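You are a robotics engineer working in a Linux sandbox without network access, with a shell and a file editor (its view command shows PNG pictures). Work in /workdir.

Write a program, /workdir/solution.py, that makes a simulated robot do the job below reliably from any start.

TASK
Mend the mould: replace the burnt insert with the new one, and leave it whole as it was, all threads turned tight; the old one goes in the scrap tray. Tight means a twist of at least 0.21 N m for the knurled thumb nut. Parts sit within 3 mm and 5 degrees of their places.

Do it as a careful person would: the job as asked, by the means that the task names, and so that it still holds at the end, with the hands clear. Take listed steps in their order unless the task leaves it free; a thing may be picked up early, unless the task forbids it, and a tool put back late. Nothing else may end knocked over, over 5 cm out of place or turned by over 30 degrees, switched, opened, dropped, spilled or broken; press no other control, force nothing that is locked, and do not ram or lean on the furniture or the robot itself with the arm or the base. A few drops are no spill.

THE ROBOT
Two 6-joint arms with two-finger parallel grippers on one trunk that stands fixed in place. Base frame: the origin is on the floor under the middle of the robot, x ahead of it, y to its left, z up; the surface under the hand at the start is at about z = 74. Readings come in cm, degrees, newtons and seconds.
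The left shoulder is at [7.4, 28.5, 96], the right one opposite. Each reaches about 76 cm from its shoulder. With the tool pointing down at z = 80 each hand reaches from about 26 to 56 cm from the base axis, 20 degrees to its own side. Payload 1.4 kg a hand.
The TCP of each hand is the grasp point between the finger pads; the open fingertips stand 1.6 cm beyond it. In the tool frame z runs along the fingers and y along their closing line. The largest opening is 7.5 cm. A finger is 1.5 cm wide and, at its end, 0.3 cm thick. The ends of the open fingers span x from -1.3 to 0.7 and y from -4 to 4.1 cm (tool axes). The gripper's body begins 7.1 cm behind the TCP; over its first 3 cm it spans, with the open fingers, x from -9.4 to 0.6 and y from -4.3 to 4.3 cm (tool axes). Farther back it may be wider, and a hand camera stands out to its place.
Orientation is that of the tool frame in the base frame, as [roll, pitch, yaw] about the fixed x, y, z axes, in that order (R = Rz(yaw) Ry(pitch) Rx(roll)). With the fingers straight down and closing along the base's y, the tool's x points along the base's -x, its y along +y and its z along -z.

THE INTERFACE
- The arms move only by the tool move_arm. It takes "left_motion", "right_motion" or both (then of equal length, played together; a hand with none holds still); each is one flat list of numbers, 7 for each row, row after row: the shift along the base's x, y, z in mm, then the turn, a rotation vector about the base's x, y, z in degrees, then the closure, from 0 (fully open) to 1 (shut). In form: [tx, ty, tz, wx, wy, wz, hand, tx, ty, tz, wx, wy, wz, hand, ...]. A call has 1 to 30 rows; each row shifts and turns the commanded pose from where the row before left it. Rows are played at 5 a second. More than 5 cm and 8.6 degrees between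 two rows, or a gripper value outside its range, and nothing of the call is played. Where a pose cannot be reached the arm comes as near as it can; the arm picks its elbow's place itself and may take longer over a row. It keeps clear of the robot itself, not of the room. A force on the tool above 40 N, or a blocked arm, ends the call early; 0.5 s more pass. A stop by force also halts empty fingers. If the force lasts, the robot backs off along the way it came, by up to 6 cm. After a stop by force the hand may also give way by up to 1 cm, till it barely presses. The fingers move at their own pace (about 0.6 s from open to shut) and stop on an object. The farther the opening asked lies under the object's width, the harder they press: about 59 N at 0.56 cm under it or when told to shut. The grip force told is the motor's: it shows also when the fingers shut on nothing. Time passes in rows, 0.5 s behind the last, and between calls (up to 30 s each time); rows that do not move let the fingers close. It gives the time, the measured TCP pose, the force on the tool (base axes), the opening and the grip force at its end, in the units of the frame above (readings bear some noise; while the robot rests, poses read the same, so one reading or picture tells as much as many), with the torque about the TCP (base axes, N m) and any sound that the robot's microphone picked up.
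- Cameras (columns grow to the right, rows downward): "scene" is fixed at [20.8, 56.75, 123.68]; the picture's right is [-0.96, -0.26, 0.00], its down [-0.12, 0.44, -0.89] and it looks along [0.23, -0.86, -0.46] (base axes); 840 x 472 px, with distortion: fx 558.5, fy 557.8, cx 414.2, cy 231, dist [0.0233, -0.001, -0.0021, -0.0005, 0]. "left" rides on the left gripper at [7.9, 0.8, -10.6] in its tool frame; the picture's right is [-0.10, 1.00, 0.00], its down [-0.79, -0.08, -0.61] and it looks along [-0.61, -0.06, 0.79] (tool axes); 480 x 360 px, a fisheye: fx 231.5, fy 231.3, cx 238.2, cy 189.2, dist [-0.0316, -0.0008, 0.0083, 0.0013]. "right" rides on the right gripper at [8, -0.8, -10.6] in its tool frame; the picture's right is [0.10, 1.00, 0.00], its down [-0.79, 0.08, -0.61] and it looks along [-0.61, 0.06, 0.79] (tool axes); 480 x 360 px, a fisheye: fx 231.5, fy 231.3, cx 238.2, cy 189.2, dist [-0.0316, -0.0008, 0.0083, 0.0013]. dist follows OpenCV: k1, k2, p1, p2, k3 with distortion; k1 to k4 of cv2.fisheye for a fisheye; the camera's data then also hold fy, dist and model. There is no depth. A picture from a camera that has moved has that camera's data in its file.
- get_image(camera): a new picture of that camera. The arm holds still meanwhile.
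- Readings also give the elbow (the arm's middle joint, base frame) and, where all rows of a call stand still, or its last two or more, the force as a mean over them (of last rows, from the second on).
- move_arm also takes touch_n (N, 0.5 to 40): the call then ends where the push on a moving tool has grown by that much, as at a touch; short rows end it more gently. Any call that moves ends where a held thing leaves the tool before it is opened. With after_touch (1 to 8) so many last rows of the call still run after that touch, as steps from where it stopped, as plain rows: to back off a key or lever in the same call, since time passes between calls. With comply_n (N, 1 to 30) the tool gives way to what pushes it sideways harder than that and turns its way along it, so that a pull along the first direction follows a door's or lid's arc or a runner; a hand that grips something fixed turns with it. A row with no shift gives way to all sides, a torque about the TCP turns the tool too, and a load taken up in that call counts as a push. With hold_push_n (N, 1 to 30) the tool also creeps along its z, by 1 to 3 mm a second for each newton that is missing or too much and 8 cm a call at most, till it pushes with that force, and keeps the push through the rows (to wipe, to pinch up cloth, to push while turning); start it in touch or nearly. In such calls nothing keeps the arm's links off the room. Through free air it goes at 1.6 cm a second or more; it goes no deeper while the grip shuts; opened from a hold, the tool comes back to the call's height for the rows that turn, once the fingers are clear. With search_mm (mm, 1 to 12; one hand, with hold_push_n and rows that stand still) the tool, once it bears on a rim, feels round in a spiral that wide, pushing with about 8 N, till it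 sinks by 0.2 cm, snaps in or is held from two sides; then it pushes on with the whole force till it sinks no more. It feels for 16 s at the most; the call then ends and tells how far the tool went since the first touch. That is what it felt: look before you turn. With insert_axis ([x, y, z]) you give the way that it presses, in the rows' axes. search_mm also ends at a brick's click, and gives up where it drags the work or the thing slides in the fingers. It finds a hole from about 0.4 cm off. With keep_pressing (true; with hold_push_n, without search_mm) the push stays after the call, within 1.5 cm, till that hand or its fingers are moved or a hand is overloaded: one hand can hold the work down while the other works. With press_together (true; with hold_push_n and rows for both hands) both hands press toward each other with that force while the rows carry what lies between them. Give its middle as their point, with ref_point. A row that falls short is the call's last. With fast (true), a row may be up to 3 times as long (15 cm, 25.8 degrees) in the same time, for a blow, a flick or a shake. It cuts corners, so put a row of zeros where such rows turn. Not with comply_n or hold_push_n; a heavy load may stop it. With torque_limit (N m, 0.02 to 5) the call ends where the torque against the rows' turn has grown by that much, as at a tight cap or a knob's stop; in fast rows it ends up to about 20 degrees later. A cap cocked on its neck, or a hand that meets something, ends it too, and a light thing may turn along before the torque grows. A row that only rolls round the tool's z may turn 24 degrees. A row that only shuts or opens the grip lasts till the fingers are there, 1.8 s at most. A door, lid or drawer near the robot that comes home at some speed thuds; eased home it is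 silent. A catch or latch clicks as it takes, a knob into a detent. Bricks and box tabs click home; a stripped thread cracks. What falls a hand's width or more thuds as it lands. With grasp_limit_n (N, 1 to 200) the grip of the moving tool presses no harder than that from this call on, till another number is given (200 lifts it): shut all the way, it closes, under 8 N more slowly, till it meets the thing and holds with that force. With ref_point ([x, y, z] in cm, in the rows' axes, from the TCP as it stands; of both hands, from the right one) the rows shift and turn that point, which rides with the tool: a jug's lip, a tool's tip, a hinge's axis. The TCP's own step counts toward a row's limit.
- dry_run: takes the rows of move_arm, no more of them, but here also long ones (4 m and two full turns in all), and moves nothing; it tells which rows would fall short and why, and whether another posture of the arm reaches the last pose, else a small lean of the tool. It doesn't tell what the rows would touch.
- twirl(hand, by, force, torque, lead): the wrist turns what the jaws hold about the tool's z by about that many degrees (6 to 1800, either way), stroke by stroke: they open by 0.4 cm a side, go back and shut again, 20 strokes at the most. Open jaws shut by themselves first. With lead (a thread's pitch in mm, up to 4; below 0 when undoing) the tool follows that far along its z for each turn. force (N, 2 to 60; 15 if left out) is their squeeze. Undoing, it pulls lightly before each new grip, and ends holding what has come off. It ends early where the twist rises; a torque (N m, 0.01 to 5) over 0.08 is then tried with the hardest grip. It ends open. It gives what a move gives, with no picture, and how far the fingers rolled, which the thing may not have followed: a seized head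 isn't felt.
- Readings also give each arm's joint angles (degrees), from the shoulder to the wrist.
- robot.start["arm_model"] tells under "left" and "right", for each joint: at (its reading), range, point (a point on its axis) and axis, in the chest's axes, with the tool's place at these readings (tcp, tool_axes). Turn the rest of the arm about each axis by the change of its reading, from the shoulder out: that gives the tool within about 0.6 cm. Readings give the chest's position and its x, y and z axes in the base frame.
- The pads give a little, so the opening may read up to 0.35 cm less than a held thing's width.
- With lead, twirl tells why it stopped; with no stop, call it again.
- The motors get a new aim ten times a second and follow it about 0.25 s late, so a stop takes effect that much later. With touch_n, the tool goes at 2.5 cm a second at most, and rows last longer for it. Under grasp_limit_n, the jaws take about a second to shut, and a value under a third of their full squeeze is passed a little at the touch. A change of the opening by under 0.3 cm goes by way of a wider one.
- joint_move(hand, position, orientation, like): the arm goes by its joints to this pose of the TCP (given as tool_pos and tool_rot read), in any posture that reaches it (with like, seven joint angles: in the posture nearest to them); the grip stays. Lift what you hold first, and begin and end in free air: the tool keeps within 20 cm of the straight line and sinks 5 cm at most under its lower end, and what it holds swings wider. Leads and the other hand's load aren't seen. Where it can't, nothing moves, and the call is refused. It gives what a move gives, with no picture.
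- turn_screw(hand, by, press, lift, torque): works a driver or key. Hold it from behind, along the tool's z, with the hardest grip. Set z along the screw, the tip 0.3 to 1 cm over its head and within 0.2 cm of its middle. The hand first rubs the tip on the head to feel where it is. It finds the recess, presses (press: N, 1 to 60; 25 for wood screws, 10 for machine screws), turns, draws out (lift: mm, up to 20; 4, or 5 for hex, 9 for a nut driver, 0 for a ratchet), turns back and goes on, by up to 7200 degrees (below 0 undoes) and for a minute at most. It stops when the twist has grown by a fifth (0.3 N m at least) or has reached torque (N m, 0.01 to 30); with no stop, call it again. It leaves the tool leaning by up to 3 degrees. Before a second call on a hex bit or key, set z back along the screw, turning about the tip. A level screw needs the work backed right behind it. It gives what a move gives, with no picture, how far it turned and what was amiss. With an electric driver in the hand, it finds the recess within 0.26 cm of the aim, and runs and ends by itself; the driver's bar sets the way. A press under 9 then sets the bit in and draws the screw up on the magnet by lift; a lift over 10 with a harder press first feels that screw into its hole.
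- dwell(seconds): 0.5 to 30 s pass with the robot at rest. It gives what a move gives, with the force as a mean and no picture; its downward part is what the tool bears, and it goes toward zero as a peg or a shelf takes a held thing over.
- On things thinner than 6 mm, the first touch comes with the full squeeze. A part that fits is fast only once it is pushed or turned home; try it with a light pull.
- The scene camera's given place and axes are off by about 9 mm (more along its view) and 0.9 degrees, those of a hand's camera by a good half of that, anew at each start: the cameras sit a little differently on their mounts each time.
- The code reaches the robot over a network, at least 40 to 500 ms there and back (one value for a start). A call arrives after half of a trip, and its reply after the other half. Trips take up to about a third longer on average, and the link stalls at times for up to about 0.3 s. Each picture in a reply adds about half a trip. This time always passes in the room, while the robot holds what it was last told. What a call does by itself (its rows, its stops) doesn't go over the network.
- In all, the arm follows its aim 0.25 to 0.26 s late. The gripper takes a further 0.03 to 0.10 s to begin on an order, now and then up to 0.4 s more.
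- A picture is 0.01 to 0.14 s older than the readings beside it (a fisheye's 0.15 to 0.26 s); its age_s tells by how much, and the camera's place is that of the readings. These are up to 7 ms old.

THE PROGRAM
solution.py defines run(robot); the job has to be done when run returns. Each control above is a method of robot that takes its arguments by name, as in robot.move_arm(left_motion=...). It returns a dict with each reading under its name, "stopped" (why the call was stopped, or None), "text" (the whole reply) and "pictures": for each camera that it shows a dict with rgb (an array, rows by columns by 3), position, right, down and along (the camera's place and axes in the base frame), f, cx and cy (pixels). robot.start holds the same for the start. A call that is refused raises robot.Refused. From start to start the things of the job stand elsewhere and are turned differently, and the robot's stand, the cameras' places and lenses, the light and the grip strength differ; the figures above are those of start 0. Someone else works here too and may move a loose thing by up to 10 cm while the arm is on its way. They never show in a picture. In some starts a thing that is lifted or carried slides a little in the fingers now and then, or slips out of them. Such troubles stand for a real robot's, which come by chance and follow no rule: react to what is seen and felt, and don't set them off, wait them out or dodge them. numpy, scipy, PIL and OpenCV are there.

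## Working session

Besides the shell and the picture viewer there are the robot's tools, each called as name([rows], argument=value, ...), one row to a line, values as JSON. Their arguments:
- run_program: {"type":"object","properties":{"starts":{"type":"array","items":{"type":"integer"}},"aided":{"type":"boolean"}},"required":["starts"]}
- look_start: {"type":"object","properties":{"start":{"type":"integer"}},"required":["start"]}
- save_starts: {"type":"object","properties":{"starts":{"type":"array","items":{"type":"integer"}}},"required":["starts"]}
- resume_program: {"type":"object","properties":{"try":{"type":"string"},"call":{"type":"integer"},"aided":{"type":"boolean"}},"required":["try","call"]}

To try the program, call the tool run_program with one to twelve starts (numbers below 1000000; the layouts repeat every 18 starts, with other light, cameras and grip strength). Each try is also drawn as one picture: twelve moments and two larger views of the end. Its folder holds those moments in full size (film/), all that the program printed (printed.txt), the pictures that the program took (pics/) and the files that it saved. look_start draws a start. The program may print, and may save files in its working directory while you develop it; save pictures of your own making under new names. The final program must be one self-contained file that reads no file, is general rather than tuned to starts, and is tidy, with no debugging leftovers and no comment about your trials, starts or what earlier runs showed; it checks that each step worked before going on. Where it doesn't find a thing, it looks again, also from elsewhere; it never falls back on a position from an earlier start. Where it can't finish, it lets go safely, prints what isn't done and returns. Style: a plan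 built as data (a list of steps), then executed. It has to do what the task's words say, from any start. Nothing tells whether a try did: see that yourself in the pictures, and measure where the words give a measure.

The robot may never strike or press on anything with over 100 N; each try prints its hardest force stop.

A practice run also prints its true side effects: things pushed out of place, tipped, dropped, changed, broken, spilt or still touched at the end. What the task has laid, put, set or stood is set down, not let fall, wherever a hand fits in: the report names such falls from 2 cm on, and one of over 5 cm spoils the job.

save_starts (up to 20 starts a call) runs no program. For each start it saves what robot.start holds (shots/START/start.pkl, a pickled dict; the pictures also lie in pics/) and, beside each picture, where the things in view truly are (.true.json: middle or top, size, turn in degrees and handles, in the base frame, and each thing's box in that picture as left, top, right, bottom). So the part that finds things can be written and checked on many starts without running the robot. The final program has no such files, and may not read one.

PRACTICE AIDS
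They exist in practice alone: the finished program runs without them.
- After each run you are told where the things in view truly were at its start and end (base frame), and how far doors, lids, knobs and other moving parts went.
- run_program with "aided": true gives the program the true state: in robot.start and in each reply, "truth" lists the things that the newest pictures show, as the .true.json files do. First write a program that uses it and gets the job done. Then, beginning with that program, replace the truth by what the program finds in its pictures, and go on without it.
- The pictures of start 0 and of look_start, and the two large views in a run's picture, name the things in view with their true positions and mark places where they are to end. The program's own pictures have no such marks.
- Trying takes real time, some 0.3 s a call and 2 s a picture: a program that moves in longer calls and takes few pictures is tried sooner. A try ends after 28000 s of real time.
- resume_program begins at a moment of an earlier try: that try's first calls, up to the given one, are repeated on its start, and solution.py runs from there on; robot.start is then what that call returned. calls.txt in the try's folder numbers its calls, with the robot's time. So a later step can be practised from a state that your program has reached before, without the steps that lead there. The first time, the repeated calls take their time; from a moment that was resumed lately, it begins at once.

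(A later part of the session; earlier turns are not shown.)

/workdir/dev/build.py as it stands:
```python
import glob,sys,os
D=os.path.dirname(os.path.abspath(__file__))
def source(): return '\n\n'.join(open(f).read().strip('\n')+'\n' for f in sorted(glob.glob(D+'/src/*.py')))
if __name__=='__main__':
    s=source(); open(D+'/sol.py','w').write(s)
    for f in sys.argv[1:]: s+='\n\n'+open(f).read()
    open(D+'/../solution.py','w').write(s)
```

```bash
cd /workdir/dev; cat src/30_shapes.py; cat x_dev.py x_slip.py; cat cfg.json
```

```text
# ---------------------------------------------------------------- shapes of the parts and the hand
# Each part's origin lies in the middle of its underside, z up. The mould's y runs along its
# bar; an insert's x points from its body to its heel. Heights count from the table.

TABLE_Z, FULL_OPENING, PLAY = 74.0, 7.5, 1.5
SEAT_Z, BLOCK_Z, BAR_Z, NUT_Z, STUD_TIP_Z = 2.0, 4.0, 4.27, 5.07, 6.12
STUD_Y, POCKET_X, POCKET_Y = 12.8, 3.1, 7.5
NUT_RADIUS, NUT_HEIGHT, NUT_COLLAR = 1.42, 2.11, 0.76
PITCH, THREAD_LENGTH = 0.125, 0.76
PINCH, ALL_ROUND = shift(0.15, 0, -0.85), np.arange(-180, 180, 6)


class Shape:
    """Edges that show in pictures and boxes that fill the body. rounds are cylinders about its z,
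    each as radius, bottom and top."""

    def __init__(self, edges, boxes, rounds=()):
        self.edges, self.boxes, self.rounds = np.vstack(edges), np.array(boxes, float), rounds
        self.pieces = np.array([grid(x, y, box[4:]) for box in self.boxes
                                for x in self.cuts(*box[:2]) for y in self.cuts(*box[2:4])])
        self.points = np.unique(self.pieces.reshape(-1, 3), axis=0)
        self.middle = (self.points.min(0) + self.points.max(0)) / 2
        self.extent = np.ptp(self.points, axis=0)
        inside = grid(*[(0.12, 0.5, 0.88)] * 3)
        self.filling = np.vstack([piece[0] + inside * (piece[-1] - piece[0]) for piece in self.pieces])

    @staticmethod
    def cuts(low, high):
        marks = np.linspace(low, high, int(np.ceil((high - low) / 4)) + 1)
        return list(zip(marks, marks[1:]))

    def visible(self, frame, eye, others=()):
        """Edge samples that neither the body nor the other things hide from the eye."""
        edges, own_eye = self.edges, apply(inverse(frame), eye)
        for radius, bottom, top in self.rounds:
            if norm(own_eye[:2]) > max(0.3 * norm(own_eye), radius):
                for side in (-1, 1):
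                    angle = np.arctan2(own_eye[1], own_eye[0]) + side * np.arccos(radius / norm(own_eye[:2]))
                    x, y = radius * np.cos(angle), radius * np.sin(angle)
                    edges = np.vstack([edges, line((x, y, bottom), (x, y, top), int(3 * (top - bottom)), 0.2)])
        edges = edges[~behind(edges[:, :3], own_eye, self.boxes)]
        return edges[~hidden(apply(frame, edges[:, :3]), eye, others)]

    def grounded(self, frames, level=TABLE_Z):
        """The frames, raised or lowered so that the body's lowest point is at a level."""
        return shift(z=level - apply(frames, self.points)[..., 2].min(-1)) @ frames


class Part(Shape):
    """A shape that is handled.

    weight is in N, widths are those between jaws that close along its x, y and z, and alike are
    the turns that leave it as it is. grips are tool poses for when it stands upright; odd_grips
    (a stack for each closing line) serve when it has fallen. falls are the ways it may then lie.
    stages are the turns from which it comes upright when let go, the best first, and halfway
    those from which it comes to lie on its side.
    """

    def __init__(self, shape, weight, widths, alike, grips, odd_grips, falls, stages, halfway):
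        super().__init__(*shape)
        self.weight, self.widths, self.alike = weight, widths, spin(np.array(alike, float))
        self.grips, self.odd_grips = grips, odd_grips
        self.falls, self.stages, self.halfway = falls, stages, halfway

    def widths_in(self, grip):
        """The least and the most that the jaws may find; a body taken askew turns between them."""
        closing = np.abs(grip[:3, 1])
        if closing.max() > 0.995:
            return (self.widths[closing.argmax()],) * 2
        return min(self.widths), np.ptp(self.edges[:, :3] @ grip[:3, 1])

    def opening(self, grip):
        least, most = self.widths_in(grip)
        return most + (PLAY if least == most else PLAY / 2)

    def pinches(self, frame):
        """Grips from above on the body's middle as it lies at frame: a stack for each closing line."""
        x, y, z = apply(frame, self.middle)
        stacks = [inverse(frame) @ grips_round((x, y, max(z, TABLE_Z + 1.1)), [yaw], span(30, 10) + 10)
                  for yaw in heading(frame) + np.arange(0, 360, 15)]
        return [grips for grips in stacks if self.opening(grips[0]) < FULL_OPENING]


def hidden(points, eye, things):
    """Which points of the world the things hide from the eye."""
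    result = np.zeros(len(points), bool)
    for thing in things:
        back = inverse(thing.pose)
        result |= behind(apply(back, points), apply(back, eye), thing.shape.boxes)
    return result


def grips_round(centre, yaws, tilts, distance=0.0):
    """Tool poses that pinch a part at some distance from a centre, coming from many directions."""
    return shift(*centre) @ hand_down(*grid(yaws, tilts).T) @ shift(z=-distance) @ PINCH


def tipped(*turns):
    """Poses turned by each (x, y) in degrees: first about y, then about x."""
    about_x, about_y = np.array(turns, float).T
    return turn(0, about_x) @ turn(1, about_y)


def insert_shape(marks):
    edges = [rectangle(-2.3, 1.3, -1.61, 1.61, 4.0, 6, 6), line((2.3, -1.6, 2.27), (2.3, 1.6, 2.27), 5),
             rectangle(-2.3, 2.3, -1.6, 1.6, 0.0, 4, 3)]
    for y in (-1.6, 1.6):
        edges += [line((1.3, y, 2.27), (2.3, y, 2.27), 2, 0.3), line((-2.3, y, 0), (-2.3, y, 4), 4, 0.15),
                  line((1.3, y, 2.27), (1.3, y, 4), 2, 0.3), line((2.3, y, 0), (2.3, y, 2.27), 2, 0.3)]
    if marks:
        edges += [circle((-1.19, 0, 4.0), 0.57, 10), rectangle(-0.21, 0.9, -1.19, 1.19, 4.0, 1, 4)]
    boxes = [(-2.3, 1.3, -1.6, 1.6, 0, 4.0), (1.2, 2.3, -1.6, 1.6, 0, 2.27)]
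    ways = np.array([(1, 0), (-1, 0), (0, 1), (0, -1)])
    return Part((edges, boxes), 3.9, (4.6, 3.2, 4.0), [0],
                grips_round((-0.45, 0, 2.0), (0, 180), np.arange(-16, 45, 6), 1.2),
                [grips_round((-0.45, 0, 2.0), (0, 180), ALL_ROUND, 0.8),
                 grips_round((0, 0, 1.5), (90, -90), ALL_ROUND)],
                tipped(*90 * ways, (180, 0)),
                [tipped((0, 0))] + [tipped(*angle * ways) for angle in (10, 20, 28)], tipped(*90 * ways, *108 * ways))


def mould_shape():
    edges = [rectangle(-7.4, 7.4, -15.18, 15.18, 1.95, 14, 28), rectangle(-5.89, 5.89, -11.2, 11.2, BLOCK_Z, 14, 22)]
    boxes = [(-7.4, 7.4, -15.18, 15.18, 0, 1.95), (-5.89, 5.89, -11.2, 11.2, 0, BLOCK_Z), (7.4, 9.6, -9, 9, 0, 1.7)]
    for end in (-1, 1):
        edges.append(line((-2, end * 14.77, BAR_Z), (2, end * 14.77, BAR_Z), 4))
        boxes += [(-2, 2, *sorted((end * 11.2, end * 14.77)), 0, BAR_Z),
                  (-0.4, 0.4, end * STUD_Y - 0.4, end * STUD_Y + 0.4, 0, STUD_TIP_Z)]
        for side in (-1, 1):
            edges += [circle((side * 5.8, end * 13.5, 2.56), 0.22, 6),
                      line((side * 2, end * 11.2, BAR_Z), (side * 2, end * 14.77, BAR_Z), 4)]
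    return Shape(edges, boxes)


def nut_shape():
    edges = [circle((0, 0, NUT_HEIGHT), NUT_RADIUS, 32), circle((0, 0, NUT_HEIGHT), 0.43, 12),
             circle((0, 0, NUT_COLLAR), NUT_RADIUS, 32), circle((0, 0, 0), 0.8, 14), circle((0, 0, 0), 0.43, 8)]
    boxes = [(-x, x, -y, y, NUT_COLLAR, NUT_HEIGHT) for x, y in ((1.36, 0.5), (1.03, 1.03), (0.5, 1.36))]
    boxes += [(-x, x, -y, y, 0, NUT_COLLAR) for x, y in ((0.72, 0.4), (0.4, 0.72))]
    rounds = [(NUT_RADIUS, NUT_COLLAR, NUT_HEIGHT), (0.8, 0, NUT_COLLAR)]
    return Part((edges, boxes, rounds), 0.7, (2.8, 2.8, NUT_HEIGHT), wrap(np.arange(0, 360, 15)),
                grips_round((0, 0, NUT_HEIGHT - 0.65), [0], (10, 15, 20, 25, 30)),
                [np.vstack([grips_round((0, 0, z), [0], ALL_ROUND) for z in (1.45, 0.95)])],
                tipped((0, 47), (0, 90), (0, 135), (0, 180)),
                [tipped((0, 0))] + [tipped((0, angle), (0, -angle)) for angle in (10, 18)],
                tipped(*grid([0], (90, -90, 104, -104))))


def bar_shape():
    edges = [rectangle(-1.65, 1.65, -14.6, 14.6, 0.8, 8, 26), rectangle(-1.65, 1.65, -14.6, 14.6, 0, 6, 16),
             rectangle(-0.58, 0.58, -8.44, 8.44, 4.0, 7, 16)]
    for end in (-1, 1):
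        edges += [line((-0.58, end * 8.44, 0.8), (0.58, end * 8.44, 0.8), 7), circle((0, end * STUD_Y, 0.8), 0.5, 10)]
        edges += [line((x, end * 8.44, 0.8), (x, end * 8.44, 4.0), 3, 0.25) for x in (-0.58, 0.58)]
    boxes = [(-1.65, 1.65, -14.6, 14.6, 0, 0.8), (-0.58, 0.58, -8.44, 8.44, 0, 4.0)]
    flange = shift(-1.45, 0, 0.4) @ turn(1, -90) @ grips_round((0, 0, 0), (90, -90), (0, 10))
    return Part((edges, boxes), 3.9, (1.16, 29.2, 0.8), (0, 180),
                grips_round((0, 0, 2.95), (90, -90), (-4, 2, 8, 14, 20)),
                [grips_round((0, 0, 2.95), (90, -90), np.arange(-16, 33, 8)), flange],
                tipped(*grid((0, 7, -7), (0, 25, -25, 50, -50, 80, -80, 108, -108))),
                [tipped((0, 0))] + [tipped((0, angle), (0, -angle)) for angle in (25, 35, 43)],
                tipped((0, 108), (0, -108)))


def tray_shape():
    sides = [moved(spin(angle), line((-6, 6, z), (6, 6, z), 12, 0.14)) for angle in (0, 90, 180, 270) for z in (0.2, 3)]
    return Shape(sides, [(-6, 6, -6, 6, 0, 0.4), (-6, -5.7, -6, 6, 0, 3), (5.7, 6, -6, 6, 0, 3),
                         (-6, 6, -6, -5.7, 0, 3), (-6, 6, 5.7, 6, 0, 3)])


MOULD, BAR, NUT, TRAY = mould_shape(), bar_shape(), nut_shape(), tray_shape()
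INSERT, BURNT = insert_shape(True), insert_shape(False)
TUMBLES = combined(tipped(*grid(range(0, 90, 15), [0]), *grid([0], range(15, 90, 15))),
                   pose(axes=Rotation.create_group("O").as_matrix()))
LOOKALIKES = {NUT: spin(np.arange(360)), BAR: BAR.alike, INSERT: INSERT.alike,
              BURNT: shift(z=2) @ combined(turn(1, [0, 90, 180, 270]), spin([0, 180])) @ shift(z=-2)}
BAR_ENDS = grid([0], (-14, 14), [0.8])
HOSE_NIPPLES = np.array([grid((7.4, 9.8), (y - 1.2, y + 1.2), (0, 2)) for y in (-6, 6)])
POCKETS = [shift(side * POCKET_X, row * POCKET_Y, SEAT_Z) @ spin(0 if side < 0 else 180)
           for side in (-1, 1) for row in (-1, 0, 1)]
STAND = Shape([np.zeros((0, 6))], [(-10, 17, -46, 46, 0, 14)])
HAND_CORNERS = np.vstack([grid([0], (-4, 4), [1.6]), grid((-9.4, 0.7), (-4.4, 4.4), (-6, -14)),
                          grid([10.7], (-2.2, 2.2), [-9.8])])

# Outlines of the right hand's shut fingers in tool axes: the side that the finger opens to,
# the corners, and the samples between them. The left hand is the mirror image.
FINGER_OUTLINES = [
    (-1, [(0.34, -2.52, -6.43), (0.61, -2.36, -5.01), (0.67, -0.72, -1.23), (0.60, -0.26, 1.53),
          (0.58, -0.02, 1.71), (-0.71, 0.06, 1.38), (-4.35, -0.15, -2.93)], [6, 10, 8, 1, 3, 14]),
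    (1, [(-4.40, 0.17, -3.11), (-0.68, 0.01, 1.46), (0.59, 0.06, 1.60), (0.63, 0.30, 1.55),
         (0.65, 0.78, -1.17), (0.66, 2.53, -5.39), (0.62, 2.55, -5.90)], [14, 3, 1, 8, 10, 3]),
    (-1, [(0.66, 1.0, -6.36), (0.68, 3.2, -6.37)], [8]),
]
FINGER_PIECES = [
    [(0.65, 0, 1.6), (0.65, 0.3, 1.6), (-0.7, 0, 1.5), (-0.7, 0.3, 1.5),
     (0.65, 0, -1.2), (0.65, 0.78, -1.2), (-2.9, 0, -1.2), (-2.9, 0.4, -1.2)],
    [(0.65, 0, -1.2), (0.65, 0.78, -1.2), (-2.9, 0, -1.2), (0.65, 2.55, -5.2),
     (-7.0, 0, -5.4), (0.65, 0, -7.2), (0.65, 2.55, -7.2), (-7.0, 2.55, -7.2)],
]


def finger_edges(side, width):
    edges = []
    for way, corners, counts in FINGER_OUTLINES:
        corners = np.array(corners) + (0, way * width / 2, 0)
        for start, end, count in zip(corners, corners[1:], counts):
            edges.append(line(start, end, count, 0.15 if count > 3 else 0.3))
    edges = np.vstack(edges if width > 7 else edges[:-1])
    return edges * (1, -1, 1, -1, 1, -1) if side == "left" else edges


def gripper_pieces(side, width):
    """Convex pieces, as points in tool axes, that cover what the hand's camera sees of the hand."""
    mirror = (1, -1 if side == "left" else 1, 1)
    pieces = [(np.array(piece) + (0, width / 2, 0)) * (1, way, 1) for piece in FINGER_PIECES for way in (-1, 1)]
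    pieces.append(grid((0.7, -1), np.linspace(-2.5, 3.7, 5) - width / 2, (-6.35, -8)))
    pieces += [grid((0.7, -4), (y, y + 2.2), (-7.5, -12)) for y in (-4.4, -2.2, 0, 2.2)]
    return [piece * mirror for piece in pieces]


def hand_points(width):
    """Points in tool axes that cover the fingers, the gripper's body, the wrist and the camera."""
    near = [(0.65, 0.3, 1.6), (0.65, 0.8, -1.2), (0.65, 2.5, -5.3)]
    far = [(0.65, 0.3, 1.6), (-0.7, 0.3, 1.5), (-4.4, 0.5, -3.0), (-9.4, 0.5, -5.6)]
    finger = np.vstack([np.linspace(a, b, 6) for edge in (near, far) for a, b in zip(edge, edge[1:])])
    finger = np.vstack([finger + (0, width / 2, 0), finger[-18:-6] * (1, 0, 1) + (0, width / 2, 0)])
    body = grid(np.linspace(-9.4, 0.7, 5), np.linspace(-4.4, 4.4, 5), [-7.0])
    wrist = np.vstack([circle((-3.8, 0, z), 7.7, 10)[:, :3] for z in (-13, -20, -28)])
    camera = grid((7.2, 9, 10.7), (-2.2, 0, 2.2), [-9.8])
    return np.vstack([finger, finger * (1, -1, 1), body, wrist, camera])


def find_camera_mount(side, shots):
    """The camera's pose in tool axes, from pictures (view, jaw opening) of the fingers.
    Each view comes with its eye at the nominal mount."""
    nominal = shots[0][0].eye
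    for view, _ in shots:
        view.eye = np.eye(4)
    guess = inverse(nominal)
    steps = grid(*[span(1.2, 0.15)] * 3, [0], [0], [0])
    view, width = shots[0]
    start = best_poses(view, finger_edges(side, width), nudged(guess, steps), 1.5, 1, signed=True)[0][1]
    sights = [(view, lambda _, width=width: finger_edges(side, width)) for view, width in shots]
    fit = fit_edges(sights, start, guess, [0.5] * 3 + [0.35] * 3, signed=True)
    fit.pose = inverse(fit.pose)
    return fit
# ---- development only: tracing, logging, resuming
import pickle,time,json,os,traceback,copy
np.set_printoptions(precision=2,suppress=True,linewidth=220)
DEV=dict(log=[],truth={},m=None,f=None,depth=0,n=0)
def tr(*a):
    m=DEV['m']
    if DEV['f']: print(f"{m.link.reply['time_s']:6.1f} c{DEV['n']}",'  '*DEV['depth']+' '.join(str(x) for x in a),file=DEV['f'],flush=True)
def dev_truth(thing):
    names={'right nut':'knurled thumb nut','left nut':'knurled thumb nut','new insert':'insert'}
    c=[t for t in DEV['truth'] if t['name']==names.get(thing.name,thing.name)]
    if not c or thing.pose is None: return ''
    sc=DEV['m'].scene; back=DEV.get('M',np.eye(4))@inverse(sc.mould.pose) if 'M' in DEV else np.eye(4)
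    p=apply(back@thing.pose,thing.shape.middle); t=min(c,key=lambda t:norm(p-t['centre']))
    return f"[{thing.name} true {t['centre']} yaw {t['yaw']} tilt {t['tilt']} est-true {p-t['centre']} lean {lean(thing.pose):.1f}]"
_call=Link.call
def _logged(self,control,**k):
    o=_call(self,control,**k); DEV['log'].append((control,k,{a:b for a,b in o.items() if a!='pictures'})); DEV['n']+=1
    if o.get('truth'): DEV['truth']=o['truth']
    ex=[l for l in o['text'].split('\n') if l and not l.startswith(('stops so far','left_','right_','chest','time_s','left joints','right joints','picture'))] if control!='get_image' else []
    if ex: tr('  !!',ex)
    return o
Link.call=_logged
def traced(cls,name,after=None,before=None):
    f=getattr(cls,name)
    def g(self,*a,**k):
        if before: tr(name,before(self,*a,**k)); DEV['depth']+=1
        try: r=f(self,*a,**k)
        finally:
            if before: DEV['depth']-=1
        if after:
            s=after(self,r,*a,**k)
            if s: tr(name,'->',s)
        return r
    setattr(cls,name,g)
def fs(f): return 'None' if f is None else f"{f.share:.2f}/{f.count}"
def pz(T): return f"{T[:3,3]} yaw {heading(T):.0f} tilt {-np.degrees(np.arcsin(T[2,0])):.0f}"
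for n in('sight_mould','find_mould'):
    def keep(s,r,*a): DEV['fit']=r
    traced(Scene,n,keep)
KIND={ON_TABLE:'T',NEAR_TABLE:'N',IN_PLACE:'P',ASKEW:'A',LYING:'L',WEDGED:'W'}
def _bf(s,r,view,thing,starts,sigma,*a): DEV['bf']=DEV.get('bf','')+(f" {KIND[sigma]}{r[0]:.2f}" if r[0] else '')
traced(Scene,'best_fit',_bf)
_look=Worker.look
def look(self,arm,**k):
    T,h=arm.tool,arm.hold; DEV['bf']=''; t=time.process_time(); v=_look(self,arm,**k)
    DEV.setdefault('views',{})[DEV['n']]=(v.eye,[(x.name,x.pose) for x in self.scene.things()])
    tr('look',arm.side[0],pz(arm.tool),fs(DEV.get('fit')),gap(T,arm.tool),*(['hold',v.hold_seen,'SLID'*bool(arm.slid),gap(h,arm.hold),dev_truth(arm.load)] if arm.load else []),f"{time.process_time()-t:.1f}s"); DEV['bf']=''
    return v
Worker.look=look
def _loc(s,r,view,thing,thorough=True,*a,**k):
    b,DEV['bf']=DEV['bf'],''
    return f"{thing.name} {'' if thorough else 'passing'} {r} {thing.grade:.2f} {'fitted'*bool(thing.fitted)} <{b}> {dev_truth(thing)}" if r or thorough else ''
traced(Scene,'locate',_loc)
def _mr(s,r,view,thing):
    b,DEV['bf']=DEV['bf'],''
    return f"{r if r is None else round(r,2)} {b} {dev_truth(thing)}"
traced(Scene,'measure_rise',_mr)
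traced(Arm,'settle',lambda s,r,goal,*a:f"miss {gap(s.tool,goal)} lead {s.lead}")
traced(Arm,'calibrate',lambda s,r:f"{r} {s.mount[:3,3]}")
def lg(l): return f"{l.arm.side} cost {l.cost:.1f} from {pz(l.source@l.grip)} to {pz(l.goal@l.grip)} lean {lean(l.source):.0f}>{lean(l.goal):.0f}"
traced(Worker,'route',lambda s,r,thing,*a:f"{thing.name} direct {r[1]} {lg(r[0])}")
traced(Worker,'righting',lambda s,r,thing,*a:f"{thing.name} {lg(r)}")
traced(Mender,'tighten',lambda s,r,nut,*a:f"{r} {dev_truth(nut)}",lambda s,*a:'')
traced(Worker,'wiggle',lambda s,r,arm,goal,*a:f"{a} {gap(goal,arm.tool@arm.hold)}")
traced(Worker,'snug',lambda s,r,arm,goal:f"{r} {gap(goal,arm.tool@arm.hold)}")
traced(Worker,'lower',lambda s,r,arm,goal,*a:f"{np.array(a)} {r:.2f} off {gap(goal,arm.tool@arm.hold)} F {arm.read('contact_force')}")
traced(Worker,'lift',lambda s,r,arm,thing,*a:f"{r} {dev_truth(thing)}")
Worker.clasp=(lambda f:lambda s,*a:f(*a))(Worker.clasp)
traced(Worker,'clasp',lambda s,r,arm,thing,*a:f"w {arm.width} {arm.read('grip_force')}N {dev_truth(thing)}")
traced(Worker,'approach',lambda s,r,arm,thing,grip:f"miss {gap(arm.tool,thing.pose@grip)}",lambda s,arm,thing,grip:thing.name)
traced(Worker,'set_down',None,lambda s,arm,goal:f"{arm.load.name} {pz(goal)}")
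traced(Worker,'seat',None,lambda s,arm,*a:arm.load.name)
traced(Worker,'recover',None,lambda s:'')
traced(Mender,'swing_for',lambda s,r,nut:f"{r.arm.side} tilt {180-lean(r.grip):.0f} {r.low:.0f}..{r.high:.0f}")
def _play(s,r,aims,*a,**k):
    if (k.get('fast') or len(aims)==4) and s.read('grip_force')>5: return f"lag {gap(s.reading,s.aim)} yaw {heading(s.tool):.0f} z {s.reading[2,3]:.2f} F {s.read('contact_force')} T {s.twist:.2f} w {s.width}"
traced(Arm,'play',_play)
_init=Trouble.__init__
def _tinit(s,*a): _init(s,*a); tr('TROUBLE',*a)
Trouble.__init__=_tinit
def carry_out(mender,step,attempts=ATTEMPTS):
    for attempt in range(attempts):
        try:
            if attempt: mender.recover()
            step.action(mender,*step.arguments); return True
        except Trouble as t: print(f"Trying to {step.aim}: {t}.")
        except (ValueError,IndexError) as t: print('EXCEPTION',t); tr(traceback.format_exc())
    return False
def dev_state(m):
    sc=m.scene; one=lambda t:(t.pose,t.fitted,t.home,t.grade)
    return dict(things={k:([one(t) for t in v] if isinstance(v,list) else one(v)) for k,v in vars(sc).items() if k not in('bare','foreign')},bare=sc.bare.copy(),foreign=sc.foreign,
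        arms=[(a.mount,a.aim,a.lead,a.opening,list(a.misreading.seen)) for a in m.arms],M=DEV.get('M'))
def dev_restore(m,s):
    sc=m.scene; sc.bare=s['bare']; sc.foreign=s.get('foreign',sc.foreign); del sc.inserts[len(s['things']['inserts']):]
    if s.get('M') is not None: DEV['M']=s['M']
    for k,v in s['things'].items():
        for t,x in zip(getattr(sc,k),v) if isinstance(v,list) else [(getattr(sc,k),v)]:
            t.pose,t.fitted,t.home,t.grade=x
            if np.ndim(t.grade): t.grade=float(t.pose is not None)
    if sc.spare.home is not None: sc.spare.home=sc.burnt.home
    for a,(a.mount,a.aim,a.lead,a.opening,seen) in ((a,x) for a,x in zip(m.arms,s['arms'])):
        if seen: a.misreading.seen=seen[:-1]; a.misreading.learn(*seen[-1])
class Proxy:
    def __init__(s,r,start): s.r=r; s.start=start; s.Refused=r.Refused
    def __getattr__(s,n): return getattr(s.r,n)
def run(robot):
    first,last,start=0,len(PLAN),robot.start; states={}
    cfg=json.load(open('/workdir/dev/cfg.json')); last=cfg.get('last',last)
    if robot.start['time_s']>0:
        start,old=pickle.load(open(f"/workdir/runs/{cfg['from']}/states.pkl",'rb'))
        first=min(old,key=lambda k:abs(old[k][1]-robot.start['time_s'])); m=Mender(Proxy(robot,start)); m.link.reply=robot.start; dev_restore(m,old[first][2]); DEV['n']=old[first][0]
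    else:
        m=Mender(robot)
        b=[t for t in start.get('truth',[]) if t['name']=='clamp bar']
        if b: DEV['M']=shift(*b[0]['centre'][:2],74)
    DEV['m']=m; DEV['f']=open('trace.txt','w')
    try:
        for i in range(first,last):
            states[i]=(DEV['n'],m.link.reply['time_s'],dev_state(m)); tr('STEP',i,PLAN[i].aim)
            if not carry_out(m,PLAN[i]): print('FAILED at',PLAN[i].aim); carry_out(m,PLAN[-1]); break
        else: states[last]=(DEV['n'],m.link.reply['time_s'],dev_state(m)); print('done')
    except Exception: tr(traceback.format_exc()); print(traceback.format_exc()[-400:])
    finally:
        pickle.dump((start,states),open('states.pkl','wb')); pickle.dump((start,DEV['log']),open('log.pkl','wb')); pickle.dump(DEV.get('views'),open('views.pkl','wb'))
# ---- experiment: let loads go at random rows, to practise the recovery
SL=dict(rng=None,done={},left=None,load=None)
_real=Link.call
def _slipping(self,control,**k):
    m=DEV['m']
    if control!='move_arm' or m is None or k.get('fast'): return _real(self,control,**k)
    if SL['rng'] is None: SL['rng']=np.random.default_rng(int(abs(self.reply['time_s']*1000+self.reply['right_tool_pos'][0]*1e5)))
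    rng=SL['rng']; key=next(a for a in k if a.endswith('_motion')); arm=m.arms[key[0]=='l']; cfg=json.load(open('/workdir/dev/cfg.json'))
    if arm.load is None: SL['load']=None; return _real(self,control,**k)
    names=[f.name for f in traceback.extract_stack()]
    back='fit' in names or 'screw_on' in names; tag=(arm.load.name,back)
    if SL['load'] is not arm.load:
        SL['load']=arm.load; p=cfg.get('p_nut',.15) if arm.load.shape is NUT else cfg.get('p',.8)
        go=SL['done'].get(tag,0)<cfg.get('max',1) and rng.random()<p
        SL['left']=int(rng.integers(*(cfg.get('rows_back',[14,60]) if back else cfg.get('rows_off',[5,28])))) if go else None
    rows=np.reshape(k[key],(-1,7))
    if SL['left'] is None or 'lower' in names or 'wiggle' in names: return _real(self,control,**k)
    if SL['left']>=len(rows): SL['left']-=len(rows); return _real(self,control,**k)
    n=SL['left']; SL['left']=None; SL['done'][tag]=SL['done'].get(tag,0)+1; c=rows[-1,6]
    if n: _real(self,control,**{key:rows[:n].ravel().tolist()})
    tr('INJECT',arm.load.name,pz(arm.tool@arm.hold))
    o=_real(self,control,**{key:[0]*6+[max(c-1.4/7.5,0)]+([0]*6+[max(c-1.4/7.5,0)])*3+[0]*6+[c]})
    return dict(o,stopped='let go for practice')
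Link.call=_slipping
{"p":0.35,"p_nut":0.45,"max":1}
```

```bash
cd /workdir/dev; cp -r src /tmp/src_031; python3 build.py x_dev.py x_slip.py
```

```text
(no output)
```

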